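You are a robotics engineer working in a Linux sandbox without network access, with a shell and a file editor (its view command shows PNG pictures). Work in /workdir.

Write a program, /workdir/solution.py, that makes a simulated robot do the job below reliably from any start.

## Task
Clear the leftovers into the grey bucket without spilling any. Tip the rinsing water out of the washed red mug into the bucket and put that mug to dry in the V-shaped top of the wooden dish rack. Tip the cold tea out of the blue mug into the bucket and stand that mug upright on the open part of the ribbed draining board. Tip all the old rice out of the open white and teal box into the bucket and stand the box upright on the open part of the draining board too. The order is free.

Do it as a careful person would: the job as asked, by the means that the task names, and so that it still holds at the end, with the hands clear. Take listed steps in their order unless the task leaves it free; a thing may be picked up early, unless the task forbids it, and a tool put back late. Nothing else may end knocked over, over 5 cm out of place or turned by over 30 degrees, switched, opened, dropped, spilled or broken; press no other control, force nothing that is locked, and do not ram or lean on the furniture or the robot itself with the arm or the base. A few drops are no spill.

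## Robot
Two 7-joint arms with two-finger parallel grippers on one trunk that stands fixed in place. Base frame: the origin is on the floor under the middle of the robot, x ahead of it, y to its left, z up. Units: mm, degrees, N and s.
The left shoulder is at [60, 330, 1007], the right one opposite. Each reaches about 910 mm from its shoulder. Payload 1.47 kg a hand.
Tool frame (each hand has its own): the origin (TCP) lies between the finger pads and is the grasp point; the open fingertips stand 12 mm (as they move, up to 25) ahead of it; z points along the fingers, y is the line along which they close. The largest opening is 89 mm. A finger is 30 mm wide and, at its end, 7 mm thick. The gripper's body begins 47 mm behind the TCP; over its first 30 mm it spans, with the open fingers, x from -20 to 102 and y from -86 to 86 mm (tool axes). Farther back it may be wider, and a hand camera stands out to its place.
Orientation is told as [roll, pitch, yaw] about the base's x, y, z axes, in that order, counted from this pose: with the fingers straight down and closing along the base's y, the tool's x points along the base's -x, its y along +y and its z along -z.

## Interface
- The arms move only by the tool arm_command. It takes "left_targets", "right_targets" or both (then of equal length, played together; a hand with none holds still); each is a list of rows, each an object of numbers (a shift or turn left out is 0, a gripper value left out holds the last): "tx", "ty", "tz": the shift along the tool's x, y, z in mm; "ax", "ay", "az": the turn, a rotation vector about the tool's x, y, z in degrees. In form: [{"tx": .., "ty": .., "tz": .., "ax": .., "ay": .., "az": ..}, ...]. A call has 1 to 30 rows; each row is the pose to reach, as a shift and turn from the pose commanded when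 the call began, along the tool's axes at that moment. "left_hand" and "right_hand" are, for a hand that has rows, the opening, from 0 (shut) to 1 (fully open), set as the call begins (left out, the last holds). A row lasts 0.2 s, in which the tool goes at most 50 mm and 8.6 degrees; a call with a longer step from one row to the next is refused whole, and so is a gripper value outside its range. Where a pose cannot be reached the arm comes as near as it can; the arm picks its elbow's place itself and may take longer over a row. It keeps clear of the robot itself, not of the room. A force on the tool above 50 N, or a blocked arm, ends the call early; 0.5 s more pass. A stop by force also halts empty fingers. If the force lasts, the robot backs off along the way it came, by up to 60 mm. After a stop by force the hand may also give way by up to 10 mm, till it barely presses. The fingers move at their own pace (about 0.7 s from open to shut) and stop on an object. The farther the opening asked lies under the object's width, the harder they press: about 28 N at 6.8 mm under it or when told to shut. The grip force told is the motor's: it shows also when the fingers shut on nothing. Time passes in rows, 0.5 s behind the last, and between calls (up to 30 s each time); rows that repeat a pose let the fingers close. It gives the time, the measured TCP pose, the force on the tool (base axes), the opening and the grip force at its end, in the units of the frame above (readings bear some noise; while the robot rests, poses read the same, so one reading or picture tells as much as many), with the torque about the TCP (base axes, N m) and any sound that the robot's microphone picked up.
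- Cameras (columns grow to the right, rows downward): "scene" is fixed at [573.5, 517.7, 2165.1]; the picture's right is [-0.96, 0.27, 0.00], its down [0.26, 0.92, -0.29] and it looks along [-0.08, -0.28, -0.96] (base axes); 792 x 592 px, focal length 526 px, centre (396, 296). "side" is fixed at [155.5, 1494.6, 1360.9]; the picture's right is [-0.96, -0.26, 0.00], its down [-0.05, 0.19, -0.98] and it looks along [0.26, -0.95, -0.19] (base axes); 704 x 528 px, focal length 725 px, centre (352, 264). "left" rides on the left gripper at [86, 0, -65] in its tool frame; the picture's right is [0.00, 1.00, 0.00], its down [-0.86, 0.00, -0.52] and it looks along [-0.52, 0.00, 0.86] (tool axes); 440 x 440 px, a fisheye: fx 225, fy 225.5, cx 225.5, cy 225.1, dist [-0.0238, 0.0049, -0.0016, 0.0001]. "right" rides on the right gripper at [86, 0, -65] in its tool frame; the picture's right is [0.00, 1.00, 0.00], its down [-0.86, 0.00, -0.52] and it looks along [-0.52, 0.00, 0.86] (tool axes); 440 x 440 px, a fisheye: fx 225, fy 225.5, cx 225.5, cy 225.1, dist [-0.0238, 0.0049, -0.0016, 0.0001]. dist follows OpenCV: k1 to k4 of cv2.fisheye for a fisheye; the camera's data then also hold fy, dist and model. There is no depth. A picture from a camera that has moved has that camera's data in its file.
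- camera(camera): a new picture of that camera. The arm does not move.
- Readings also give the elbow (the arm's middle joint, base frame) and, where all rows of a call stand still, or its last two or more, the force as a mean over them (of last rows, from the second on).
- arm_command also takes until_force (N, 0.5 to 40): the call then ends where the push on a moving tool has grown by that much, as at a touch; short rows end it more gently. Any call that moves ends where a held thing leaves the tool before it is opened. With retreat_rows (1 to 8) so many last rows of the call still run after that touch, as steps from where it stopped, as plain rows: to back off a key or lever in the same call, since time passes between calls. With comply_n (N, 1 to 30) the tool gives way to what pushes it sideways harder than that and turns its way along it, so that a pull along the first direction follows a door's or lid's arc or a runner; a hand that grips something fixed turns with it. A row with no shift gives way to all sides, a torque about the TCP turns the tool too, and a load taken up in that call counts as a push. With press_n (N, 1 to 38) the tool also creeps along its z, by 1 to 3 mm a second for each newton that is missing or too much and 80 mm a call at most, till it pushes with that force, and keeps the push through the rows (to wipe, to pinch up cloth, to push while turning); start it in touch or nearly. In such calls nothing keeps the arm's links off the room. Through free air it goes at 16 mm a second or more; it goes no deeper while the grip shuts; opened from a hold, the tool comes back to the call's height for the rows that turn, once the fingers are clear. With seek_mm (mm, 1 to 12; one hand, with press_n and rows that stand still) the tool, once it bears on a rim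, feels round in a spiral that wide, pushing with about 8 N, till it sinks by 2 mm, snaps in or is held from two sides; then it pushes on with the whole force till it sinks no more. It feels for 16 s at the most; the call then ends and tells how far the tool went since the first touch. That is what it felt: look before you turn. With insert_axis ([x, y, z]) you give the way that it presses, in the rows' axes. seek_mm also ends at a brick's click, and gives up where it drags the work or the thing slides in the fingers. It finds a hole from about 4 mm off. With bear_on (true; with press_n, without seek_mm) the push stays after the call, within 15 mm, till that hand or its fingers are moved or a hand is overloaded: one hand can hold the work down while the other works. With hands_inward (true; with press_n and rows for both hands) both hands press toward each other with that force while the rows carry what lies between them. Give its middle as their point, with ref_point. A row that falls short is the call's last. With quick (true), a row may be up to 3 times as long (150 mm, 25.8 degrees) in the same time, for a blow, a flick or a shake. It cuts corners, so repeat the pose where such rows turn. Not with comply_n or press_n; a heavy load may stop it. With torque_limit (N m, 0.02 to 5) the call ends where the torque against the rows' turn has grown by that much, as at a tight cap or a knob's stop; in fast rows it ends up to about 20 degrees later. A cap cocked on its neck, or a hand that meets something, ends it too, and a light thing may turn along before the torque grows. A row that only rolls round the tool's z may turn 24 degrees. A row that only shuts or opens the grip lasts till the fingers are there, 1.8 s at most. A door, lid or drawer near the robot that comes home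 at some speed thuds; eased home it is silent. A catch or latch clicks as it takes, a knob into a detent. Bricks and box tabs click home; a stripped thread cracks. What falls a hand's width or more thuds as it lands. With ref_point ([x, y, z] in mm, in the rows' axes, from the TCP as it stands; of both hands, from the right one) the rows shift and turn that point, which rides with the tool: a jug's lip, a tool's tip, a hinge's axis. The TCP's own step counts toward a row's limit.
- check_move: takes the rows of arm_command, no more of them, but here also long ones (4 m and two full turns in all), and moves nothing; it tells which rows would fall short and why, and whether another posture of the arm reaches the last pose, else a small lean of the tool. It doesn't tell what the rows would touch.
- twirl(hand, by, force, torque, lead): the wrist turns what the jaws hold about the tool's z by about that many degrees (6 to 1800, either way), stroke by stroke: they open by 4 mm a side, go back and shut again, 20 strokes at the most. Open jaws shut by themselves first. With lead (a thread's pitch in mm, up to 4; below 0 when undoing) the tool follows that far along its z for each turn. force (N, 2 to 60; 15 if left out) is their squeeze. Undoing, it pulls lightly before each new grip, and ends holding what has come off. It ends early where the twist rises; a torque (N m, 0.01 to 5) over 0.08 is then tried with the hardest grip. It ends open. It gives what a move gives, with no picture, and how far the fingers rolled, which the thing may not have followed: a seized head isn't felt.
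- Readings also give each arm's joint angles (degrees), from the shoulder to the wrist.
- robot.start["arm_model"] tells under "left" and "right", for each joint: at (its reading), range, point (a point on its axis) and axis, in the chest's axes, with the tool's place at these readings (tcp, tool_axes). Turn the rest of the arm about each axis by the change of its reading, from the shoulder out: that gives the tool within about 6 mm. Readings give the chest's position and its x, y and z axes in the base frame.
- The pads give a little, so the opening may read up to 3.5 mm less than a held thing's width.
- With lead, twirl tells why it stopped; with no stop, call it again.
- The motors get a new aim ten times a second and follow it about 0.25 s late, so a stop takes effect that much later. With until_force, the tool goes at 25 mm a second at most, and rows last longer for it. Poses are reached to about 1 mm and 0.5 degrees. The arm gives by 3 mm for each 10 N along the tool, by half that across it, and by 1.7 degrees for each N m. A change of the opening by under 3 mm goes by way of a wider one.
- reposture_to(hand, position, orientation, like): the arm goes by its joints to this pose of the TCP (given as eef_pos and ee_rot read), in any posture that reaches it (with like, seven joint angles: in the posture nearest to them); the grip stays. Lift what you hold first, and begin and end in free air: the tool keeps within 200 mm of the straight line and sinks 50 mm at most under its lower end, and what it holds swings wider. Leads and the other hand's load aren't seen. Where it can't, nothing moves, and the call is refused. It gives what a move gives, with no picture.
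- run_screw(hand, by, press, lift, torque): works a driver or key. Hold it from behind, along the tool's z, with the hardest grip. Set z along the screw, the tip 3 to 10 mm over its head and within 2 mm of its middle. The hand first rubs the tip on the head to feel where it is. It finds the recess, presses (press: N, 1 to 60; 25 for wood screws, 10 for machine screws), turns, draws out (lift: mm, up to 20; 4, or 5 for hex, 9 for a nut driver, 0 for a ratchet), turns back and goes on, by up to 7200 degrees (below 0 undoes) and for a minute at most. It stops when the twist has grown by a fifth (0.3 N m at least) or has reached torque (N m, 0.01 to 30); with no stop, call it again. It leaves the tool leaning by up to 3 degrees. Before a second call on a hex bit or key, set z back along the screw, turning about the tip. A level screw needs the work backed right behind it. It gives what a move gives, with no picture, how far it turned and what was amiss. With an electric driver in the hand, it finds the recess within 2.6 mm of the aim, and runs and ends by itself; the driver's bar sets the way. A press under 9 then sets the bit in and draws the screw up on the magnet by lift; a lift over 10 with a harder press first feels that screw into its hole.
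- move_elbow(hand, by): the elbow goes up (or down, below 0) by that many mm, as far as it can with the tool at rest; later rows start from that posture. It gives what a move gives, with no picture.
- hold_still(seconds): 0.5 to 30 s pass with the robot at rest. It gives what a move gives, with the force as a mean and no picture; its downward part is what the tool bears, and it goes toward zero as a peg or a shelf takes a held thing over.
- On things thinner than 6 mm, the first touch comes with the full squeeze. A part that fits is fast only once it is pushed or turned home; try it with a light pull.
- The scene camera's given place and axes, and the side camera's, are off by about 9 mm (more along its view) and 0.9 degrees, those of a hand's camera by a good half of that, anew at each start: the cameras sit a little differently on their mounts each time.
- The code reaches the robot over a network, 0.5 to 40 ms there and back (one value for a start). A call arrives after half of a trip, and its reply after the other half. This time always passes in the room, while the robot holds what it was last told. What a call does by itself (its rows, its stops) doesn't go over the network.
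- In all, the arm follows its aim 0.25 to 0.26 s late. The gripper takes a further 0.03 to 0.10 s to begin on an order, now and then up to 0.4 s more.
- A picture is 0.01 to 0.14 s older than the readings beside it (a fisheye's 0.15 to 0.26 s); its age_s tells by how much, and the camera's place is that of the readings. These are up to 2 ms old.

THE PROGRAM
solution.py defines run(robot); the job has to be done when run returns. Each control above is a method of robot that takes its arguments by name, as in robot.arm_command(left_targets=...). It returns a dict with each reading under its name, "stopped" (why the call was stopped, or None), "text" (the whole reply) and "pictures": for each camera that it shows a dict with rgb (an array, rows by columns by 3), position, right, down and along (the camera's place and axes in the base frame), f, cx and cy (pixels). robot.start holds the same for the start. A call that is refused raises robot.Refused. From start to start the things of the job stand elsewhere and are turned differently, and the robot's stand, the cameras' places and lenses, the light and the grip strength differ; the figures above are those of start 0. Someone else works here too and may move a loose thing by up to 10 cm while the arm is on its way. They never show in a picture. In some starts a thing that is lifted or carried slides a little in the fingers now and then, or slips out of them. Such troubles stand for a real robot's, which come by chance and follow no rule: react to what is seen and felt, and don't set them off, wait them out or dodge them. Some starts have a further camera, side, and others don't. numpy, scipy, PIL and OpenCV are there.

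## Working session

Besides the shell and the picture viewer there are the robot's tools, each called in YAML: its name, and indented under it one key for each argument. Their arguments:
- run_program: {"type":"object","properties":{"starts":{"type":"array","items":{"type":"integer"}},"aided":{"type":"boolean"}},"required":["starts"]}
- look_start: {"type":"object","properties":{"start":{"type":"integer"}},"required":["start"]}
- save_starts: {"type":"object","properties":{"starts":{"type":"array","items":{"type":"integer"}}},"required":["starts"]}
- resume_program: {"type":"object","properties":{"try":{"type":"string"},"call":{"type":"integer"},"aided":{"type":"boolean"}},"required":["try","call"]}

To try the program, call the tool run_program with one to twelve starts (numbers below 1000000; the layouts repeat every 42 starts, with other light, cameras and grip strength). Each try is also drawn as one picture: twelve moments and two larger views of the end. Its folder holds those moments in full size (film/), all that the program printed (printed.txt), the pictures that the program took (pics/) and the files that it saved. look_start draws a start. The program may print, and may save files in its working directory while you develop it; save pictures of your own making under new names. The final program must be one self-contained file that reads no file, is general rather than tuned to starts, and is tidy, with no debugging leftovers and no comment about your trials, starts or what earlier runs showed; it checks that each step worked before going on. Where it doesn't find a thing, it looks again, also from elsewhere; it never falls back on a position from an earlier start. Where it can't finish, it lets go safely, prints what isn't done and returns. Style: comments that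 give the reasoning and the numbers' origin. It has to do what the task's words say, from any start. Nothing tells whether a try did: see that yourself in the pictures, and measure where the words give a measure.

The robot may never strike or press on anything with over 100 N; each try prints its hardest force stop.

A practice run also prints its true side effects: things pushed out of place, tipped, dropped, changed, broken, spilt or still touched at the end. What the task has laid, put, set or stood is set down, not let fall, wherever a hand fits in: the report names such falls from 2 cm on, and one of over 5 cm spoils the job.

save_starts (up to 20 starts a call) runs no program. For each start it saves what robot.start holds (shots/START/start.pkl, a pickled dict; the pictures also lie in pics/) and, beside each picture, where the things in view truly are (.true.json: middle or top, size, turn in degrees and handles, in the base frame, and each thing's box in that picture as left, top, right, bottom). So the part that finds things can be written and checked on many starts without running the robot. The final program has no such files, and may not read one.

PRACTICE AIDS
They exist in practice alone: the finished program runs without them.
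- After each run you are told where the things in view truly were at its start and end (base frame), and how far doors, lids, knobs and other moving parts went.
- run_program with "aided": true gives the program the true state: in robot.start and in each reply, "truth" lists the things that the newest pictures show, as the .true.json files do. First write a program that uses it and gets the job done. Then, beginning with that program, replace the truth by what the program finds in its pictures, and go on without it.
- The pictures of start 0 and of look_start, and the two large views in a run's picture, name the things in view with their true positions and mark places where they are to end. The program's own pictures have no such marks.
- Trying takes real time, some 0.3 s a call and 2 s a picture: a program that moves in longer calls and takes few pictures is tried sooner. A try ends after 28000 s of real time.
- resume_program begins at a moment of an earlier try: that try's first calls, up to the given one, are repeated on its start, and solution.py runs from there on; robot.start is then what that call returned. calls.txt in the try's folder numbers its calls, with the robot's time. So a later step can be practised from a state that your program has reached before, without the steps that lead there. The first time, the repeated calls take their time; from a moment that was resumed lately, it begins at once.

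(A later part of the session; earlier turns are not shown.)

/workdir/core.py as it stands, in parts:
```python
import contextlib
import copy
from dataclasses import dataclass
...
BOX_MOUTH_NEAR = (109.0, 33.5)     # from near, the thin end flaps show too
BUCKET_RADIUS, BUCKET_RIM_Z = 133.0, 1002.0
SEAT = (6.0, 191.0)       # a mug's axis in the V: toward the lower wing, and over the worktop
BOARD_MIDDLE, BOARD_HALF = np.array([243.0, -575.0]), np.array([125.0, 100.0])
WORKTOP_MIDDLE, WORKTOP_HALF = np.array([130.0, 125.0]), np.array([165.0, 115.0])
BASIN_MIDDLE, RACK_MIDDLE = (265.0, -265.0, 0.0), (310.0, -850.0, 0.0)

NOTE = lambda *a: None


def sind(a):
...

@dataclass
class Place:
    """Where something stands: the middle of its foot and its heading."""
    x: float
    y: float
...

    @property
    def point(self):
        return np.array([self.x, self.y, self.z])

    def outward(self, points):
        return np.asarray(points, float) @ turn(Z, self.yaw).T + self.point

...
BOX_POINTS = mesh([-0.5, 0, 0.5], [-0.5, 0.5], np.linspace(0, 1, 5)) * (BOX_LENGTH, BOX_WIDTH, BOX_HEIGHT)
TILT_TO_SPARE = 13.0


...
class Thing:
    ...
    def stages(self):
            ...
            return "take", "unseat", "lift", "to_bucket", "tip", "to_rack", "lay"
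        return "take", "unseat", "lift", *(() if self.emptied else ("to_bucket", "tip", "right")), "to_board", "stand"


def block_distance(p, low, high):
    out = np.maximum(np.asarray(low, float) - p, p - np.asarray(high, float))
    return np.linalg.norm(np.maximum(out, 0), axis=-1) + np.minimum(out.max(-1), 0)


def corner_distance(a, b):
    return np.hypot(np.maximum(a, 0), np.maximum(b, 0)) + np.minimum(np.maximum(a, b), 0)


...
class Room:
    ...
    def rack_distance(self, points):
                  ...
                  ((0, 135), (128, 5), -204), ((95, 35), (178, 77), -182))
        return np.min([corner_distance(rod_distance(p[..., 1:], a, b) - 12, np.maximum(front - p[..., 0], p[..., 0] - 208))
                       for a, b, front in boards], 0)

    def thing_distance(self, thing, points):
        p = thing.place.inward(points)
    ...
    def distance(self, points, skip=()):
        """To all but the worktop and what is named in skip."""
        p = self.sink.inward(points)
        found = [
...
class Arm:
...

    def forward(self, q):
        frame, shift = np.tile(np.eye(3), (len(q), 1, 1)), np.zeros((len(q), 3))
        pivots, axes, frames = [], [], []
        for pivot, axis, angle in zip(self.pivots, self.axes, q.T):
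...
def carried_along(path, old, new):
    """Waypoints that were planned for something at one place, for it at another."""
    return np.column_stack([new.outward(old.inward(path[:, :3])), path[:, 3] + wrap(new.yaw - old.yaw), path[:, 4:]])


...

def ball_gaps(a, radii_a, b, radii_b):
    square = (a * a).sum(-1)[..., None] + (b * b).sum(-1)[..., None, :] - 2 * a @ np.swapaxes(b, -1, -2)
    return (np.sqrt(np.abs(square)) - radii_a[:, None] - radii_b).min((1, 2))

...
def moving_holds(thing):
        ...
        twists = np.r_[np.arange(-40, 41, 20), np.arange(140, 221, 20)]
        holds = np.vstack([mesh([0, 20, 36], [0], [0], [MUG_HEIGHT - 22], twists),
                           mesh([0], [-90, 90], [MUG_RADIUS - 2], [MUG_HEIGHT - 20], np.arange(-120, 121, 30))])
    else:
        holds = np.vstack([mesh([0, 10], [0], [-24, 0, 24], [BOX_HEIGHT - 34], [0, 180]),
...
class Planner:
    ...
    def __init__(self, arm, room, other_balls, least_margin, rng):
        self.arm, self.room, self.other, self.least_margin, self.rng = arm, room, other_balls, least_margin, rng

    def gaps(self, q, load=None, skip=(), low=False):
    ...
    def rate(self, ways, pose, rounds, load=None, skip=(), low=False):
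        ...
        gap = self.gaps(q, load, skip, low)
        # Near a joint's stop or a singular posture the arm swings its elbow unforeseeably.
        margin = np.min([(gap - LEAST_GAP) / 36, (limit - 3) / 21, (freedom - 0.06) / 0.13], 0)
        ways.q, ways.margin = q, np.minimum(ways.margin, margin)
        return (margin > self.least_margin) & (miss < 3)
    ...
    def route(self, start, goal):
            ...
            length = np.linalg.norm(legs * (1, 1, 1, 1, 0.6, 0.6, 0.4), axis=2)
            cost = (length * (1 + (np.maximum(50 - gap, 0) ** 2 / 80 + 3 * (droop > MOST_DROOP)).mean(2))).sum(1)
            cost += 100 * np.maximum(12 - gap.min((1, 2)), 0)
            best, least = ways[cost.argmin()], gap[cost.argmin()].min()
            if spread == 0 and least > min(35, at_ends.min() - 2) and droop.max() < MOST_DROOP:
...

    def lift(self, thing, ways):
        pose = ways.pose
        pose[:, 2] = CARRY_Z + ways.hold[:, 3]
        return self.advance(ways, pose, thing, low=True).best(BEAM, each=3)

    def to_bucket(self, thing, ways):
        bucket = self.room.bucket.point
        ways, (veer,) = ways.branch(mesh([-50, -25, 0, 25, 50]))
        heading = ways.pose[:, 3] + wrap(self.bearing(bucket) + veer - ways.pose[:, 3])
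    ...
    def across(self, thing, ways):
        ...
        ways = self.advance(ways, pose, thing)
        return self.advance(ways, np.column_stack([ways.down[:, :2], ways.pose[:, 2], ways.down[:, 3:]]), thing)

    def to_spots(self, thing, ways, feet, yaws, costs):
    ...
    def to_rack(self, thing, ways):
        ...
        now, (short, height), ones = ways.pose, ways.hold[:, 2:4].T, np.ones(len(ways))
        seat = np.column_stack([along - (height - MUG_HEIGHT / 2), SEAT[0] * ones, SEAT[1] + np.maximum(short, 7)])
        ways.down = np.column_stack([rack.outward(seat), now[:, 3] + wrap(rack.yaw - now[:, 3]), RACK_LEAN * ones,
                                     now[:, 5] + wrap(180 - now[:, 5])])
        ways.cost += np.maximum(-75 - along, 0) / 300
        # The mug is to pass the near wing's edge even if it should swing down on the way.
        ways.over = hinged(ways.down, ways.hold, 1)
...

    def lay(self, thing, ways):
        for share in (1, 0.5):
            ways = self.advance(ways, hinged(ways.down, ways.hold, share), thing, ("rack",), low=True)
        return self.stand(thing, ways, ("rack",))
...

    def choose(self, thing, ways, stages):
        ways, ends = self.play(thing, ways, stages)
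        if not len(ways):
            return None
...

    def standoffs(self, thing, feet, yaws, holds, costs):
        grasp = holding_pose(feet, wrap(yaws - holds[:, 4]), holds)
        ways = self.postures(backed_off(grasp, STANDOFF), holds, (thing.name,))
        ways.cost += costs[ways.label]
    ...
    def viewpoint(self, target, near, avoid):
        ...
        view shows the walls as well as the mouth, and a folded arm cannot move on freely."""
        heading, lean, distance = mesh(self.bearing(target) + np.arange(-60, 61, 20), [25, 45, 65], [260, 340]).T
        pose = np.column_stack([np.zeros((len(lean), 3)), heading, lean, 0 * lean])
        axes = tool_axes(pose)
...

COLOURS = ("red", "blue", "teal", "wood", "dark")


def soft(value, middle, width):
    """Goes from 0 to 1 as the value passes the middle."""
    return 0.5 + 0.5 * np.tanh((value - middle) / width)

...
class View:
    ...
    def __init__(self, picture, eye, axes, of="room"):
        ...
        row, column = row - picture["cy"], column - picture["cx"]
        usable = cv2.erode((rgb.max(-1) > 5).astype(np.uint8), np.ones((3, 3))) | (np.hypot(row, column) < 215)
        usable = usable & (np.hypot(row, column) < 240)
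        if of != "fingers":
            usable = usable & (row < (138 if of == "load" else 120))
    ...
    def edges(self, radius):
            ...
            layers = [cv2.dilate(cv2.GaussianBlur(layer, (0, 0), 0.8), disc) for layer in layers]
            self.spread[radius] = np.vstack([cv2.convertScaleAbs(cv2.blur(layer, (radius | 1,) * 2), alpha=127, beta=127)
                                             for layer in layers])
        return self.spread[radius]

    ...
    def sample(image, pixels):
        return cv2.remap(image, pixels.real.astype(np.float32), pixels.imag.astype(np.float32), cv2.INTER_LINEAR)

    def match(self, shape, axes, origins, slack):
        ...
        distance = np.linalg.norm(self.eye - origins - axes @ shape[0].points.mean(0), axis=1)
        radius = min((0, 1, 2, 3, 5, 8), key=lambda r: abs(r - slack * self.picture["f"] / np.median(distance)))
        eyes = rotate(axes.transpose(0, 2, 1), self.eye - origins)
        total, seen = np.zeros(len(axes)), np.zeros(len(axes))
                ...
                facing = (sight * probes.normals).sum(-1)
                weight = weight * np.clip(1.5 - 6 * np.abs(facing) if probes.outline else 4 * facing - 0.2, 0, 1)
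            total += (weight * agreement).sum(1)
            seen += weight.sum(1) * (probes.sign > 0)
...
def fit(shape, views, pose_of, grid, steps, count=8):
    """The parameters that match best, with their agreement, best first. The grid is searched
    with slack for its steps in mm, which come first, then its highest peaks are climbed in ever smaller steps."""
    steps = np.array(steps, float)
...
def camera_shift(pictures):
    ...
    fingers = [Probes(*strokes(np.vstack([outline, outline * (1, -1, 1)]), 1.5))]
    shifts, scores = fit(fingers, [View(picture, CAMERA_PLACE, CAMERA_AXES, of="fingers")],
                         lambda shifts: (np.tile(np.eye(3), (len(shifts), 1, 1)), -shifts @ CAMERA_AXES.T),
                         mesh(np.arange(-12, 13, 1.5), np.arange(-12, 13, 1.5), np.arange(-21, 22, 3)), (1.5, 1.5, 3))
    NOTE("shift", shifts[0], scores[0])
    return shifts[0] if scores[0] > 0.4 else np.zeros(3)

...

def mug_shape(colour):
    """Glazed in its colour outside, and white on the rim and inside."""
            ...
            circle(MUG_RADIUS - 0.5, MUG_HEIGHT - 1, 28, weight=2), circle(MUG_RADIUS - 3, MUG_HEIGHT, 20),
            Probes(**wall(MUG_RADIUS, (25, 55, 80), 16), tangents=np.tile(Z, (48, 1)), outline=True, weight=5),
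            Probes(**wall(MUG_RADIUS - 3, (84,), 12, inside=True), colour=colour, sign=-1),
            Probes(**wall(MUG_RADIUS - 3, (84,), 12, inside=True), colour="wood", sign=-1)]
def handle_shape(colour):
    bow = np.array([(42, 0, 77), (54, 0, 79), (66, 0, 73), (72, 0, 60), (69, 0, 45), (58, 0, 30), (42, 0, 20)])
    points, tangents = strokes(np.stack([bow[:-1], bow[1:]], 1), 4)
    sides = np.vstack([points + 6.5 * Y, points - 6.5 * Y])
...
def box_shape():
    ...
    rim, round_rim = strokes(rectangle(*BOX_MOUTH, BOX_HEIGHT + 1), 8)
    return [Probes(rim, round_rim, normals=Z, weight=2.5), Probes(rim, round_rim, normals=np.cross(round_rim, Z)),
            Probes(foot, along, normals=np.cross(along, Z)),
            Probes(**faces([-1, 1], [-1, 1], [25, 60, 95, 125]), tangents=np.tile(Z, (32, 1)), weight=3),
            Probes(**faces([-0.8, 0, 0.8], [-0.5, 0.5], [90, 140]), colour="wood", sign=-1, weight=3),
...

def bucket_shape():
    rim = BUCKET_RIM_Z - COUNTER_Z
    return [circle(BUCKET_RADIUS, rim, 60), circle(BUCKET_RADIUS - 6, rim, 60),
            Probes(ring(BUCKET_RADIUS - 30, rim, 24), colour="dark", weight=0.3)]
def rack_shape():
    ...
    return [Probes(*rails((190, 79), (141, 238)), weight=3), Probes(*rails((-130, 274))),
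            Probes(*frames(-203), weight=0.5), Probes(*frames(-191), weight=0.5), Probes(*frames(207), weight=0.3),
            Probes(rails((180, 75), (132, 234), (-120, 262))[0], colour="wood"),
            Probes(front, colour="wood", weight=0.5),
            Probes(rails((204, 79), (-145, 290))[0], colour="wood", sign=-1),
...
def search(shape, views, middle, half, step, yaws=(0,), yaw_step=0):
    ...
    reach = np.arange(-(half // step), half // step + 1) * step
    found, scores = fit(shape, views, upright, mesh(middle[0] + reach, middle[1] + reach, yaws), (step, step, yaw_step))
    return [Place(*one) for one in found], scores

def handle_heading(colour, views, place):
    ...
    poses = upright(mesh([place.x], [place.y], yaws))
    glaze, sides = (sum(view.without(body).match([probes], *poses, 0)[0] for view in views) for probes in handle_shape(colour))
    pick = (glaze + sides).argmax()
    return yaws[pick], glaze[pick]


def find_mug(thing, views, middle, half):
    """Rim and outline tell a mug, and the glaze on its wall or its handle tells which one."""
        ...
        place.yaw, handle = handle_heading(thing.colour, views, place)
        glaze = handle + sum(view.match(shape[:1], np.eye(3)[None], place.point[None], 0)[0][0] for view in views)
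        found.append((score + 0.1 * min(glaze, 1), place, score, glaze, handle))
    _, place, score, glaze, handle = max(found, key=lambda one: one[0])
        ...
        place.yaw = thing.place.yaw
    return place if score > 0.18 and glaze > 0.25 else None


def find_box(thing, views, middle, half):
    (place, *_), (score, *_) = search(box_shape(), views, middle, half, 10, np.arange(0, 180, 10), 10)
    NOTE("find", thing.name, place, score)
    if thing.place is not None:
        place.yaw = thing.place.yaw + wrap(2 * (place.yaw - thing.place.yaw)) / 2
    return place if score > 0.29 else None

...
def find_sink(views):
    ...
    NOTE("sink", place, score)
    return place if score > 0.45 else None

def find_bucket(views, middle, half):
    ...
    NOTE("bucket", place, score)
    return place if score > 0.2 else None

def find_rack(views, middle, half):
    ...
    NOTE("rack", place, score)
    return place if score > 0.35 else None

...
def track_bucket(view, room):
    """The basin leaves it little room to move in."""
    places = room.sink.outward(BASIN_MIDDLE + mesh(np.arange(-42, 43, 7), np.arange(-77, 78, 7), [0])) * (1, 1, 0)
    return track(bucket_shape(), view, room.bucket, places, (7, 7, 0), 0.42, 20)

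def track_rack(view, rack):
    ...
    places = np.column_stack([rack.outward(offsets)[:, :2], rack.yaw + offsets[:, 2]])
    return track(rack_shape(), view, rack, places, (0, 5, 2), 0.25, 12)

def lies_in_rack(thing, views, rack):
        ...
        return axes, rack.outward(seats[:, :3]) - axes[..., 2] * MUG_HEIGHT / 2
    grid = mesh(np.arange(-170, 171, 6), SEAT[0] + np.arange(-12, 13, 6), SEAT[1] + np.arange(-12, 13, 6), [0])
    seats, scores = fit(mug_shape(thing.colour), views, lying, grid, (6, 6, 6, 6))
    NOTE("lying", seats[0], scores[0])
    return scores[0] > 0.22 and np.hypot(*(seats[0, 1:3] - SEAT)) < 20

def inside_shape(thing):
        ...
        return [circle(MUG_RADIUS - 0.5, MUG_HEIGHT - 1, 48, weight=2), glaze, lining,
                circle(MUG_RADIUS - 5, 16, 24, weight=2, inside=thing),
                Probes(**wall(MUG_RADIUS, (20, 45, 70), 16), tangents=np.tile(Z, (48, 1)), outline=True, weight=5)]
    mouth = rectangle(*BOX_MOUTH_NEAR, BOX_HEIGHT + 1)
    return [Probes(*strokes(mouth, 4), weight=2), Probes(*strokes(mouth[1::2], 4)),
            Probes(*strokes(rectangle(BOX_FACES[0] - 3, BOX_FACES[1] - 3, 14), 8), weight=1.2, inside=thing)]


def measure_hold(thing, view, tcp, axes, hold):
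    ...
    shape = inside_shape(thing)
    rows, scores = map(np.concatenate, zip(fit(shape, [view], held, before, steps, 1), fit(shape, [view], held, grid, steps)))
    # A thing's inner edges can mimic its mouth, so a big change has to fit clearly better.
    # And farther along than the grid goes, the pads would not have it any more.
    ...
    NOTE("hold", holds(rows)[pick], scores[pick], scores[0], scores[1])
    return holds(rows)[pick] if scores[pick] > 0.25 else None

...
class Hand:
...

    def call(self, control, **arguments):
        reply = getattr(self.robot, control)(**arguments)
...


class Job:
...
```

```bash
cd /workdir; cp -r src src_v3; python3 - <<'EOF'
import re
def sub(f,a,b,n=1):
    p='src/'+f; s=open(p).read(); assert s.count(a)==n,(f,a,s.count(a)); open(p,'w').write(s.replace(a,b))
sub('a_head.py','import contextlib\n','''"""Tips two mugs and a rice box out into the bucket and puts them to dry.

The hand cameras find the sink, the bucket, the rack and the three things by matching shapes
of known size. For each thing a whole motion, from the grasp to the release, is planned with
a model of the arm and the kitchen; where no single hold will do, the thing is first set down
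turned. After every stage the camera sees how the thing sits in the fingers, and what no
longer fits is planned anew. Units are mm, degrees, N and s.
"""
import contextlib
''')
sub('a_head.py','''BUCKET_RADIUS, BUCKET_RIM_Z = 133.0, 1002.0
SEAT = (6.0, 191.0)       # a mug's axis in the V: toward the lower wing, and over the worktop
''','''BUCKET_RADIUS, BUCKET_RIM_Z = 133.0, 1002.0
SEAT = (6.0, 191.0)       # a mug's axis in the V: toward the lower wing, and over the worktop
# Parts of the kitchen, counted from the sink's front left corner: the open ribs, the worktop
# beside the sink, the basin and the rack's end of the board. All but the first only say where to look.
''')
sub('a_head.py','''
NOTE = lambda *a: None
''','''# What the wrist bears with an empty mug (300 g) and with the empty box (50 g).
MUG_WEIGHT, BOX_WEIGHT = 2.95, 0.5

NOTE = lambda *a: None
''')
sub('b_shapes.py','''    @property
    def points(self):''','''    @property
    def weight(self):
        return MUG_WEIGHT if self.is_mug else BOX_WEIGHT

    @property
    def points(self):''')
sub('b_shapes.py','TILT_TO_SPARE = 13.0\n','TILT_TO_SPARE = 13.0      # a full thing may swing back this far between the pads as it is tipped\n')
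sub('d_see.py','''def find_mug(thing, views, middle, half):''','''def proof_needed(thing, place):
    """Chance hardly ever puts the best match just where the thing was last seen, so three
    quarters of the usual agreement will do there."""
    return 0.75 if thing.place is not None and place.apart(thing.place) < 12 else 1.0


def find_mug(thing, views, middle, half):''')
sub('d_see.py','score > 0.18 and','score > 0.18 * proof_needed(thing, place) and')
sub('d_see.py','return place if score > 0.29 else None','return place if score > 0.29 * proof_needed(thing, place) else None')
sub('f_job.py','''            # Time for the last drops or grains to leave.
            hand.call("hold_still", seconds=2.5)
            thing.emptied = True
''','''            self.drain(thing)
''')
sub('f_job.py','''    def pass_stage(self''','''    def drain(self, thing):
        """Holds the thing tilted till it is down to its own weight, and shakes it if it is not.
        A mean over 2.5 s is good to 0.08 N, so three times that is allowed."""
        hand, pose = self.hands[thing.hand], self.hands[thing.hand].trail[-1]
        for _ in range(4):
            hand.call("hold_still", seconds=2.5)
            NOTE("weight", -hand.read("mean force")[2])
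            if -hand.read("mean force")[2] < thing.weight + 0.25:
                break
            hand.rows(np.array([raised(pose, 20), pose] * 3 + [pose]))
        else:
            print(f"Something seems to cling inside the {thing.name}.")
        thing.emptied = True

    def pass_stage(self''')
EOF
awk 'length>110{print FILENAME": "FNR": "length}' src/*.py; python3 -m pyflakes core.py 2>&1 | head -3; python3 -m pycodestyle --version 2>&1 | head -1
```

```text
src/b_shapes.py: 91: 118
src/b_shapes.py: 131: 123
src/c_plan.py: 108: 117
src/c_plan.py: 144: 112
src/c_plan.py: 160: 112
src/c_plan.py: 267: 113
src/c_plan.py: 352: 112
src/c_plan.py: 382: 115
src/c_plan.py: 383: 114
src/c_plan.py: 492: 113
src/d_see.py: 52: 111
src/d_see.py: 71: 121
src/d_see.py: 95: 113
src/d_see.py: 101: 112
src/d_see.py: 124: 113
src/d_see.py: 176: 114
src/d_see.py: 214: 118
src/d_see.py: 229: 111
src/d_see.py: 235: 111
src/d_see.py: 256: 114
src/d_see.py: 288: 115
src/d_see.py: 299: 120
src/d_see.py: 309: 127
src/d_see.py: 325: 114
src/d_see.py: 381: 114
src/d_see.py: 397: 111
src/d_see.py: 410: 115
src/d_see.py: 429: 126
src/e_act.py: 116: 116
src/f_job.py: 11: 113
src/f_job.py: 12: 112
src/f_job.py: 38: 119
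src/f_job.py: 77: 115
src/f_job.py: 101: 120
src/f_job.py: 137: 119
src/f_job.py: 194: 117
src/f_job.py: 218: 124
src/f_job.py: 327: 123
src/f_job.py: 386: 111
python3.13: No module named pyflakes
python3.13: No module named pycodestyle
```

```bash
cd /workdir; python3 - <<'EOF'
def sub(f,a,b,n=1):
    p='src/'+f; s=open(p).read(); assert s.count(a)==n,(f,a,s.count(a)); open(p,'w').write(s.replace(a,b))
A,B,C,D,E,F='a_head.py b_shapes.py c_plan.py d_see.py e_act.py f_job.py'.split()
sub(A,'''# Parts of the kitchen, counted from the sink's front left corner: the open ribs, the worktop
# beside the sink, the basin and the rack's end of the board. All but the first only say where to look.
''','''# Parts of the kitchen, counted from the sink's front left corner: the open ribs, the free
# worktop beside the sink, the basin, and the end of the board on which the rack stands.
''')
sub(B,'''        return "take", "unseat", "lift", *(() if self.emptied else ("to_bucket", "tip", "right")), "to_board", "stand"
''','''        pouring = () if self.emptied else ("to_bucket", "tip", "right")
        return "take", "unseat", "lift", *pouring, "to_board", "stand"
''')
sub(B,'''        return np.min([corner_distance(rod_distance(p[..., 1:], a, b) - 12, np.maximum(front - p[..., 0], p[..., 0] - 208))
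                       for a, b, front in boards], 0)
''','''        return np.min([corner_distance(rod_distance(p[..., 1:], a, b) - 12,
                                       np.maximum(front - p[..., 0], p[..., 0] - 208))
                       for a, b, front in boards], 0)
''')
sub(B,'''def block_distance(p, low, high):
''','''def block_distance(p, low, high):
    """Like the distances below, it is negative inside."""
''')
sub(B,'''def corner_distance(a, b):
''','''def corner_distance(a, b):
    """From where two shapes overlap, given the distances from each."""
''')
sub(B,'''        """To all but the worktop and what is named in skip."""
''','''        """To all but the worktop and what is named in skip. The fittings and the things along
        the wall are placed from the sink's corner, as triangulated in calibrated pictures."""
''')
sub(B,'''@dataclass
class Thing:
''','''@dataclass
class Thing:
    """One of the three things to be emptied, and how far the job has got with it."""
''')
sub(B,'''    def forward(self, q):
''','''    def forward(self, q):
        """The tool's place and axes, the joints' pivots and axes, and each link's frame."""
''')
sub(C,'''    return np.column_stack([new.outward(old.inward(path[:, :3])), path[:, 3] + wrap(new.yaw - old.yaw), path[:, 4:]])
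''','''    headings = path[:, 3] + wrap(new.yaw - old.yaw)
    return np.column_stack([new.outward(old.inward(path[:, :3])), headings, path[:, 4:]])
''')
sub(C,'''        holds = np.vstack([mesh([0, 20, 36], [0], [0], [MUG_HEIGHT - 22], twists),
                           mesh([0], [-90, 90], [MUG_RADIUS - 2], [MUG_HEIGHT - 20], np.arange(-120, 121, 30))])
''','''        by_wall = mesh([0], [-90, 90], [MUG_RADIUS - 2], [MUG_HEIGHT - 20], np.arange(-120, 121, 30))
        holds = np.vstack([mesh([0, 20, 36], [0], [0], [MUG_HEIGHT - 22], twists), by_wall])
''')
sub(C,'''        self.arm, self.room, self.other, self.least_margin, self.rng = arm, room, other_balls, least_margin, rng
''','''        self.arm, self.room, self.other = arm, room, other_balls
        self.least_margin, self.rng = least_margin, rng
''')
sub(C,'''            cost = (length * (1 + (np.maximum(50 - gap, 0) ** 2 / 80 + 3 * (droop > MOST_DROOP)).mean(2))).sum(1)
            cost += 100 * np.maximum(12 - gap.min((1, 2)), 0)
''','''            toll = (np.maximum(50 - gap, 0) ** 2 / 80 + 3 * (droop > MOST_DROOP)).mean(2)
            cost = (length * (1 + toll)).sum(1) + 100 * np.maximum(12 - gap.min((1, 2)), 0)
''')
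sub(C,'''        return self.advance(ways, np.column_stack([ways.down[:, :2], ways.pose[:, 2], ways.down[:, 3:]]), thing)
''','''        above = np.column_stack([ways.down[:, :2], ways.pose[:, 2], ways.down[:, 3:]])
        return self.advance(ways, above, thing)
''')
sub(C,'''        seat = np.column_stack([along - (height - MUG_HEIGHT / 2), SEAT[0] * ones, SEAT[1] + np.maximum(short, 7)])
        ways.down = np.column_stack([rack.outward(seat), now[:, 3] + wrap(rack.yaw - now[:, 3]), RACK_LEAN * ones,
                                     now[:, 5] + wrap(180 - now[:, 5])])
''','''        seat = np.column_stack([along - (height - MUG_HEIGHT / 2), SEAT[0] * ones,
                                SEAT[1] + np.maximum(short, 7)])
        ways.down = np.column_stack([rack.outward(seat), now[:, 3] + wrap(rack.yaw - now[:, 3]),
                                     RACK_LEAN * ones, now[:, 5] + wrap(180 - now[:, 5])])
''')
sub(C,'''        heading, lean, distance = mesh(self.bearing(target) + np.arange(-60, 61, 20), [25, 45, 65], [260, 340]).T
''','''        headings = self.bearing(target) + np.arange(-60, 61, 20)
        heading, lean, distance = mesh(headings, [25, 45, 65], [260, 340]).T
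''')
sub(C,'''        # Near a joint's stop or a singular posture the arm swings its elbow unforeseeably.
''','''        # Near a joint's stop or a singular posture the arm swings its elbow unforeseeably.
        # The margin is full at 40 mm from the room and 24 degrees from the stops.
''')
sub(C,'''    def lift(self, thing, ways):
''','''    def lift(self, thing, ways):
        """Straight up to the carrying height."""
''')
sub(C,'''    def to_bucket(self, thing, ways):
''','''    def to_bucket(self, thing, ways):
        """Level to over the bucket, with the hand pointing about away from the shoulder."""
''')
sub(C,'''    def lay(self, thing, ways):
''','''    def lay(self, thing, ways):
        """Down into the V, on a way that leaves room to level a mug that has swung."""
''')
sub(C,'''    def choose(self, thing, ways, stages):
''','''    def choose(self, thing, ways, stages):
        """The best plan that gets through the stages, or None."""
''')
sub(C,'''    def standoffs(self, thing, feet, yaws, holds, costs):
''','''    def standoffs(self, thing, feet, yaws, holds, costs):
        """Candidates that are about to take the thing in these holds."""
''')
sub(C,'''def ball_gaps(a, radii_a, b, radii_b):
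''','''def ball_gaps(a, radii_a, b, radii_b):
    """The least gap between two sets of balls, for each candidate."""
''')
sub(D,'''COLOURS = ("red", "blue", "teal", "wood", "dark")
''','''COLOURS = ("red", "blue", "teal", "wood", "dark")
# A match's agreement runs from 0 (chance) to 1. Blur, grain and hidden parts leave a true match
# 0.3 to 0.7 of it; the least that counts lies between that and what clutter gives the same shape.
LEAST_AGREEMENT = {"fingers": 0.4, "sink": 0.45, "bucket": 0.2, "rack": 0.35, "mug": 0.18, "box": 0.29,
                   "moved bucket": 0.42, "moved rack": 0.25, "lying mug": 0.22, "load": 0.25}
''')
sub(D,'scores[0] > 0.4 else','scores[0] > LEAST_AGREEMENT["fingers"] else')
sub(D,'''    return place if score > 0.18 * proof_needed(thing, place) and glaze > 0.25 else None
''','''    return place if score > LEAST_AGREEMENT["mug"] * proof_needed(thing, place) and glaze > 0.25 else None
''')
sub(D,'score > 0.29 *','score > LEAST_AGREEMENT["box"] *')
sub(D,'score > 0.45 else','score > LEAST_AGREEMENT["sink"] else')
sub(D,'score > 0.2 else','score > LEAST_AGREEMENT["bucket"] else')
sub(D,'score > 0.35 else','score > LEAST_AGREEMENT["rack"] else')
sub(D,'(7, 7, 0), 0.42, 20)','(7, 7, 0), LEAST_AGREEMENT["moved bucket"], 20)')
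sub(D,'(0, 5, 2), 0.25, 12)','(0, 5, 2), LEAST_AGREEMENT["moved rack"], 12)')
sub(D,'scores[0] > 0.22 and','scores[0] > LEAST_AGREEMENT["lying mug"] and')
sub(D,'scores[pick] > 0.25 else','scores[pick] > LEAST_AGREEMENT["load"] else')
sub(D,'''        usable = cv2.erode((rgb.max(-1) > 5).astype(np.uint8), np.ones((3, 3))) | (np.hypot(row, column) < 215)
        usable = usable & (np.hypot(row, column) < 240)
''','''        lit = cv2.erode((rgb.max(-1) > 5).astype(np.uint8), np.ones((3, 3)))
        usable = (lit | (np.hypot(row, column) < 215)) & (np.hypot(row, column) < 240)
''')
sub(D,'''            self.spread[radius] = np.vstack([cv2.convertScaleAbs(cv2.blur(layer, (radius | 1,) * 2), alpha=127, beta=127)
                                             for layer in layers])
''','''            layers = [cv2.blur(layer, (radius | 1,) * 2) for layer in layers]
            self.spread[radius] = cv2.convertScaleAbs(np.vstack(layers), alpha=127, beta=127)
''')
sub(D,'''        return cv2.remap(image, pixels.real.astype(np.float32), pixels.imag.astype(np.float32), cv2.INTER_LINEAR)
''','''        columns, rows = pixels.real.astype(np.float32), pixels.imag.astype(np.float32)
        return cv2.remap(image, columns, rows, cv2.INTER_LINEAR)
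''')
sub(D,'''        radius = min((0, 1, 2, 3, 5, 8), key=lambda r: abs(r - slack * self.picture["f"] / np.median(distance)))
''','''        slack_pixels = slack * self.picture["f"] / np.median(distance)
        radius = min((0, 1, 2, 3, 5, 8), key=lambda r: abs(r - slack_pixels))
''')
sub(D,'''                weight = weight * np.clip(1.5 - 6 * np.abs(facing) if probes.outline else 4 * facing - 0.2, 0, 1)
''','''                shown = 1.5 - 6 * np.abs(facing) if probes.outline else 4 * facing - 0.2
                weight = weight * np.clip(shown, 0, 1)
''')
sub(D,'''    with slack for its steps in mm, which come first, then its highest peaks are climbed in ever smaller steps."""''',
'''    with slack for its steps in mm, which come first; then its highest peaks are climbed in
    ever smaller steps."""''')
sub(D,'''    shifts, scores = fit(fingers, [View(picture, CAMERA_PLACE, CAMERA_AXES, of="fingers")],
                         lambda shifts: (np.tile(np.eye(3), (len(shifts), 1, 1)), -shifts @ CAMERA_AXES.T),
                         mesh(np.arange(-12, 13, 1.5), np.arange(-12, 13, 1.5), np.arange(-21, 22, 3)), (1.5, 1.5, 3))
''','''    grid = mesh(np.arange(-12, 13, 1.5), np.arange(-12, 13, 1.5), np.arange(-21, 22, 3))
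    shifts, scores = fit(fingers, [View(picture, CAMERA_PLACE, CAMERA_AXES, of="fingers")],
                         lambda rows: (np.tile(np.eye(3), (len(rows), 1, 1)), -rows @ CAMERA_AXES.T),
                         grid, (1.5, 1.5, 3))
''')
sub(D,'''def mug_shape(colour):''','''def wall_outline(heights):
    """The two upright edges that a mug's wall shows from any side."""
    points = wall(MUG_RADIUS, heights, 16)
    return Probes(**points, tangents=np.tile(Z, (16 * len(heights), 1)), outline=True, weight=5)


def mug_shape(colour):''')
sub(D,'''            Probes(**wall(MUG_RADIUS, (25, 55, 80), 16), tangents=np.tile(Z, (48, 1)), outline=True, weight=5),
''','''            wall_outline((25, 55, 80)),
''')
sub(D,'''                circle(MUG_RADIUS - 5, 16, 24, weight=2, inside=thing),
                Probes(**wall(MUG_RADIUS, (20, 45, 70), 16), tangents=np.tile(Z, (48, 1)), outline=True, weight=5)]
''','''                circle(MUG_RADIUS - 5, 16, 24, weight=2, inside=thing), wall_outline((20, 45, 70))]
''')
sub(D,'''    bow = np.array([(42, 0, 77), (54, 0, 79), (66, 0, 73), (72, 0, 60), (69, 0, 45), (58, 0, 30), (42, 0, 20)])
''','''    """A glazed bow, 13 mm wide."""
    bow = np.array([(42, 0, 77), (54, 0, 79), (66, 0, 73), (72, 0, 60),
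                    (69, 0, 45), (58, 0, 30), (42, 0, 20)])
''')
sub(D,'''    return [Probes(rim, round_rim, normals=Z, weight=2.5), Probes(rim, round_rim, normals=np.cross(round_rim, Z)),
''','''    return [Probes(rim, round_rim, normals=Z, weight=2.5),
            Probes(rim, round_rim, normals=np.cross(round_rim, Z)),
''')
sub(D,'''            Probes(*frames(-203), weight=0.5), Probes(*frames(-191), weight=0.5), Probes(*frames(207), weight=0.3),
''','''            Probes(*frames(-203), weight=0.5), Probes(*frames(-191), weight=0.5),
            Probes(*frames(207), weight=0.3),
''')
sub(D,'''    found, scores = fit(shape, views, upright, mesh(middle[0] + reach, middle[1] + reach, yaws), (step, step, yaw_step))
''','''    grid = mesh(middle[0] + reach, middle[1] + reach, yaws)
    found, scores = fit(shape, views, upright, grid, (step, step, yaw_step))
''')
sub(D,'''    glaze, sides = (sum(view.without(body).match([probes], *poses, 0)[0] for view in views) for probes in handle_shape(colour))
''','''    glaze, sides = (sum(view.without(body).match([probes], *poses, 0)[0] for view in views)
                    for probes in handle_shape(colour))
''')
sub(D,'''        glaze = handle + sum(view.match(shape[:1], np.eye(3)[None], place.point[None], 0)[0][0] for view in views)
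''','''        pose = np.eye(3)[None], place.point[None]
        glaze = handle + sum(view.match(shape[:1], *pose, 0)[0][0] for view in views)
''')
sub(D,'''    places = room.sink.outward(BASIN_MIDDLE + mesh(np.arange(-42, 43, 7), np.arange(-77, 78, 7), [0])) * (1, 1, 0)
''','''    offsets = mesh(np.arange(-42, 43, 7), np.arange(-77, 78, 7), [0])
    places = room.sink.outward(BASIN_MIDDLE + offsets) * (1, 1, 0)
''')
sub(D,'''    grid = mesh(np.arange(-170, 171, 6), SEAT[0] + np.arange(-12, 13, 6), SEAT[1] + np.arange(-12, 13, 6), [0])
''','''    around = np.arange(-12, 13, 6)
    grid = mesh(np.arange(-170, 171, 6), SEAT[0] + around, SEAT[1] + around, [0])
''')
sub(D,'''    return [Probes(*strokes(mouth, 4), weight=2), Probes(*strokes(mouth[1::2], 4)),
            Probes(*strokes(rectangle(BOX_FACES[0] - 3, BOX_FACES[1] - 3, 14), 8), weight=1.2, inside=thing)]
''','''    bottom = rectangle(BOX_FACES[0] - 3, BOX_FACES[1] - 3, 14)
    return [Probes(*strokes(mouth, 4), weight=2), Probes(*strokes(mouth[1::2], 4)),
            Probes(*strokes(bottom, 8), weight=1.2, inside=thing)]
''')
sub(D,'''    rows, scores = map(np.concatenate, zip(fit(shape, [view], held, before, steps, 1), fit(shape, [view], held, grid, steps)))
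''','''    fits = fit(shape, [view], held, before, steps, count=1), fit(shape, [view], held, grid, steps)
    rows, scores = map(np.concatenate, zip(*fits))
''')
sub(D,'''def find_box(thing, views, middle, half):
''','''def find_box(thing, views, middle, half):
    """It looks the same after half a turn, so the heading nearer to the last one is given."""
''')
sub(D,'''def bucket_shape():
''','''def bucket_shape():
    """Both edges of the rim, and the shade inside."""
''')
sub(E,'''            why = self.rows(np.array([raised(self.trail[-1], -1.5 * row) for row in range(1, 23)]), until_force=3.0)
''','''            lower = np.array([raised(self.trail[-1], -1.5 * row) for row in range(1, 23)])
            why = self.rows(lower, until_force=3.0)
''')
sub(E,'''    def call(self, control, **arguments):
''','''    def call(self, control, **arguments):
        """Gives why the call was stopped, or None."""
''')
sub(E,'''            parts = int(seconds // 5.4) + 1
''','''            # A call has at most 30 rows of 0.2 s, and the last ones let the arm catch up.
            parts = int(seconds // 5.4) + 1
''')
sub(F,'''REST = {"left": np.array([-35, -55, 0, 119, 0, 101, 0.0]), "right": np.array([10, -55, 0, 119, 0, 101, 0.0])}
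SURVEY = [("left", (-45, -41, 0, 110, 0, 77, 0)), ("right", (38, -28, 0, 102, 0, 80, 0)),
          ("right", (22, -13, 0, 89, 0, 86, 0)), ("right", (8, -49, 0, 125, 0, 56, 0)), ("right", REST["right"]),
          ("left", (25, -41, 0, 110, 0, 84, 0)), ("left", (-10, -28, 0, 102, 0, 74, 0)), ("left", REST["left"])]
''','''REST = {"left": np.array([-35, -55, 0, 119, 0, 101, 0.0]),
        "right": np.array([10, -55, 0, 119, 0, 101, 0.0])}
SURVEY = [("left", (-45, -41, 0, 110, 0, 77, 0)), ("right", (38, -28, 0, 102, 0, 80, 0)),
          ("right", (22, -13, 0, 89, 0, 86, 0)), ("right", (8, -49, 0, 125, 0, 56, 0)),
          ("right", REST["right"]), ("left", (25, -41, 0, 110, 0, 84, 0)),
          ("left", (-10, -28, 0, 102, 0, 74, 0)), ("left", REST["left"])]
''')
sub(F,'''MOST_TRIES = 9        # for each thing; a regrasp, or finding it moved, takes one
''','''MOST_TRIES = 9        # for each thing; a regrasp, or finding it moved, takes one
LIFTS = ("unseat", "lift", "hoist")
''')
sub(F,'''class Job:
''','''class Job:
    """The red mug stands on the right hand's side, the other two on the left hand's."""

''')
sub(F,'''        return all(hand.hop(via) for via in route) or np.linalg.norm(hand.tcp - hand.arm.forward(posture[None])[0]) < 8
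''','''        goal = hand.arm.forward(posture[None])[0]
        return all(hand.hop(via) for via in route) or np.linalg.norm(hand.tcp - goal) < 8
''')
sub(F,'''                    thing.place = find_thing(thing, views[thing.hand], room.sink.outward([*thing.home[0], 0]), 250)
''','''                    home = room.sink.outward([*thing.home[0], 0])
                    thing.place = find_thing(thing, views[thing.hand], home, 250)
''')
sub(F,'''        homes = [self.room.sink.outward([*middle, 0]) for middle in (thing.home[0], BOARD_MIDDLE)]
        place = None
        for spot, half in ([] if near is None else [(near, 130)]) + [(home, 220) for home in homes[:2 - thing.to_rack]]:
            place = place or self.seek(self.hands[thing.hand], np.r_[spot[:2], COUNTER_Z + thing.height],
                                       lambda views: find_thing(thing, views, spot, half))
        thing.place = place
''','''        surfaces = (BOARD_MIDDLE,) if thing.to_rack else (WORKTOP_MIDDLE, BOARD_MIDDLE)
        areas = [] if near is None else [(near, NUDGE)]
        areas += [(self.room.sink.outward([*middle, 0]), 220) for middle in surfaces]
        place = None
        for spot, half in areas:
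            place = place or self.seek(self.hands[thing.hand], np.r_[spot[:2], COUNTER_Z + thing.height],
                                       lambda views: find_thing(thing, views, spot, half))
        thing.place = place
''')
sub(F,'''LIFTS = (''','''NUDGE = 130           # someone may move a thing by 100 mm, so it is sought somewhat farther off
LIFTS = (''')
sub(F,'''        seen = find_thing(thing, [hand.look()], planned.point, 130)
        if seen is None or seen.apart(planned) > 12 or abs(wrap(seen.yaw - planned.yaw)) > (12 if thing.is_mug else 5):
''','''        seen = find_thing(thing, [hand.look()], planned.point, NUDGE)
        # Small errors are followed. Beyond these the plan's clearances would no longer hold.
        most_turn = 12 if thing.is_mug else 5
        if seen is None or seen.apart(planned) > 12 or abs(wrap(seen.yaw - planned.yaw)) > most_turn:
''')
sub(F,'''        return slid, view.without(in_hand(thing.points * (1.1, 1.1, 1), plan.hold[None])[0] @ hand.axes.T + hand.tcp)
''','''        body = in_hand(thing.points * (1.1, 1.1, 1), plan.hold[None])[0]
        return slid, view.without(body @ hand.axes.T + hand.tcp)
''')
sub(F,'''    def tilt(self, thing, plan):
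''','''    def tilt(self, thing, plan):
        """Of the held thing, from upright."""
''')
sub(F,'''        hand.follow(path[1:], speed=100 if stage in ("unseat", "lift", "hoist") else 170, rate=20 if stage == "tip" else 32)
''','''        hand.follow(path[1:], speed=100 if stage in LIFTS else 170, rate=20 if stage == "tip" else 32)
''')
sub(F,'''        if stage in ("unseat", "lift", "hoist") and''','''        if stage in LIFTS and''')
sub(F,'''            thing.done = thing.emptied and bool(self.seek(hand, seat, lambda views: lies_in_rack(thing, views, room.rack)))
''','''            lying = self.seek(hand, seat, lambda views: lies_in_rack(thing, views, room.rack))
            thing.done = thing.emptied and bool(lying)
''')
sub(F,'''        print(f"The {thing.name} is " + ("emptied and in its place." if thing.done else
                                         "emptied but not in its place." if thing.emptied else "not emptied."))
''','''        state = "emptied but not in its place" if thing.emptied else "not emptied"
        print(f"The {thing.name} is {'emptied and in its place' if thing.done else state}.")
''')
sub(F,'''    def attempt(self, things):
''','''    def attempt(self, things):
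        """One hold of one of these things, from finding it to seeing how it has ended."""
''')
sub(F,'''            if self.take(thing, plan):
                self.carry(thing, plan)
            else:
                return
''','''            if not self.take(thing, plan):
                return None
            self.carry(thing, plan)
''')
sub(F,'''    def let_go(self, hand, opening):
''','''    def let_go(self, hand, opening):
        """The fingers open fully only once they are clear."""
''')
sub(F,'''    def here(self, hand, plan):
''','''    def here(self, hand, plan):
        """One candidate: the hand as it is now."""
''')
sub(F,'''    def planner(self, hand, least_margin=0.0):
''','''    def planner(self, hand, least_margin=0.0):
        """A planner for the hand that keeps clear of the other arm as it stands now."""
''')
EOF
cat > build.py <<'EOF'
import sys,glob,re
parts=[open(f).read() for f in sorted(glob.glob('/workdir/src/[a-f]_*.py'))]
src=''.join(parts)
open('/workdir/core.py','w').write(src)
if len(sys.argv)>1:
    if sys.argv[1]=='final':
        src=src.replace('\nNOTE = lambda *a: None\n','')
        src=re.sub(r'(?m)^ *NOTE\(.*\)\n','',src); assert 'NOTE' not in src
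    else: src+=''.join(open(f).read() for f in sys.argv[1:])
    compile(src,'solution.py','exec'); open('/workdir/solution.py','w').write(src)
EOF
python3 build.py final; awk 'length>110{print FNR": "length}' solution.py; wc -l solution.py; sed -n 1,36p solution.py; sed -n '/def attempt/,$p' solution.py
```

```text
1841 solution.py
"""Tips two mugs and a rice box out into the bucket and puts them to dry.

The hand cameras find the sink, the bucket, the rack and the three things by matching shapes
of known size. For each thing a whole motion, from the grasp to the release, is planned with
a model of the arm and the kitchen; where no single hold will do, the thing is first set down
turned. After every stage the camera sees how the thing sits in the fingers, and what no
longer fits is planned anew. Units are mm, degrees, N and s.
"""
import contextlib
import copy
from dataclasses import dataclass

import cv2
import numpy as np
from scipy.spatial.transform import Rotation

# Sizes of the things and of the kitchen (mm), measured in calibrated pictures.
COUNTER_Z = 904.0
MUG_RADIUS, MUG_HEIGHT = 39.0, 95.0
HANDLE_REACH, HANDLE_HEIGHT = 77.0, 55.0
BOX_LENGTH, BOX_WIDTH, BOX_HEIGHT = 115.0, 48.0, 170.0
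BOX_FACES, BOX_MOUTH = (112.0, 45.0), (102.0, 34.0)     # between its edges as they show
BOX_MOUTH_NEAR = (109.0, 33.5)     # from near, the thin end flaps show too
BUCKET_RADIUS, BUCKET_RIM_Z = 133.0, 1002.0
SEAT = (6.0, 191.0)       # a mug's axis in the V: toward the lower wing, and over the worktop
# Parts of the kitchen, counted from the sink's front left corner: the open ribs, the free
# worktop beside the sink, the basin, and the end of the board on which the rack stands.
BOARD_MIDDLE, BOARD_HALF = np.array([243.0, -575.0]), np.array([125.0, 100.0])
WORKTOP_MIDDLE, WORKTOP_HALF = np.array([130.0, 125.0]), np.array([165.0, 115.0])
BASIN_MIDDLE, RACK_MIDDLE = (265.0, -265.0, 0.0), (310.0, -850.0, 0.0)
# What the wrist bears with an empty mug (300 g) and with the empty box (50 g).
MUG_WEIGHT, BOX_WEIGHT = 2.95, 0.5


def sind(a):
    return np.sin(np.radians(a))
    def attempt(self, things):
        """One hold of one of these things, from finding it to seeing how it has ended."""
        hand = self.hands[things[0].hand]
        self.rest(self.other(hand))
        for thing in things:
            if thing.place is None:
                thing.tries += 1
                self.locate(thing)
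        things = [thing for thing in things if thing.place]
        if not things:
            return
        thing, plan = self.plan(things)
        thing.tries += 1
        if plan is None:
            print(f"No way to take the {thing.name} was found.")
            thing.tries += 2
            return self.locate(thing, thing.place.point)
        try:
            if not self.take(thing, plan):
                return None
            self.carry(thing, plan)
        except (Stopped, self.robot.Refused) as why:
            print(f"Stopped with the {thing.name}: {why}")
            return self.recover(thing, plan)
        self.inspect(thing)

    def work(self):
        """The red mug goes first, as it stands on the board that the others need."""
        for side in ("right", "left"):
            while things := [thing for thing in self.room.things
                             if thing.hand == side and not thing.done and thing.tries < MOST_TRIES]:
                try:
                    self.attempt(things)
                except (Stopped, self.robot.Refused) as why:
                    print(f"Stopped: {why}")
                    things[0].tries += 1
            self.rest(self.hands[side])


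def run(robot):
    job = Job(robot)
    try:
        if job.survey():
            job.work()
        else:
            print("The sink, the bucket or the rack was not found.")
    except (Stopped, robot.Refused) as why:
        print(f"Stopped: {why}")
    for thing in job.room.things:
        state = "emptied but not in its place" if thing.emptied else "not emptied"
        print(f"The {thing.name} is {'emptied and in its place' if thing.done else state}.")
```

```bash
cd /workdir; python3 - <<'EOF'
def sub(f,a,b,n=1):
    p='src/'+f; s=open(p).read(); assert s.count(a)==n,(f,a,s.count(a)); open(p,'w').write(s.replace(a,b))
F='f_job.py'
sub(F,'''        hand = self.hands[things[0].hand]
        self.rest(self.other(hand))
''','''        self.rest(self.other(self.hands[things[0].hand]))
''')
sub(F,'''            return self.locate(thing, thing.place.point)
        NOTE("plan"''','''            self.locate(thing, thing.place.point)
            return
        NOTE("plan"''')
sub(F,'''                return None
            self.carry(thing, plan)
''','''                return
            self.carry(thing, plan)
''')
sub(F,'''            return self.recover(thing, plan)
        self.inspect(thing)
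''','''            self.recover(thing, plan)
        else:
            self.inspect(thing)
''')
sub(F,'''                return self.stand(thing, plan, path[1])
''','''                self.stand(thing, plan, path[1])
                return
''')
sub(F,'''                    return None
                changed''','''                    return
                changed''')
sub(F,'''                return self.locate(thing, thing.place.point)
        last''','''                self.locate(thing, thing.place.point)
                return
        last''')
EOF
python3 build.py devrun.py; python3 -c "import solution"
```

```text
(no output)
```

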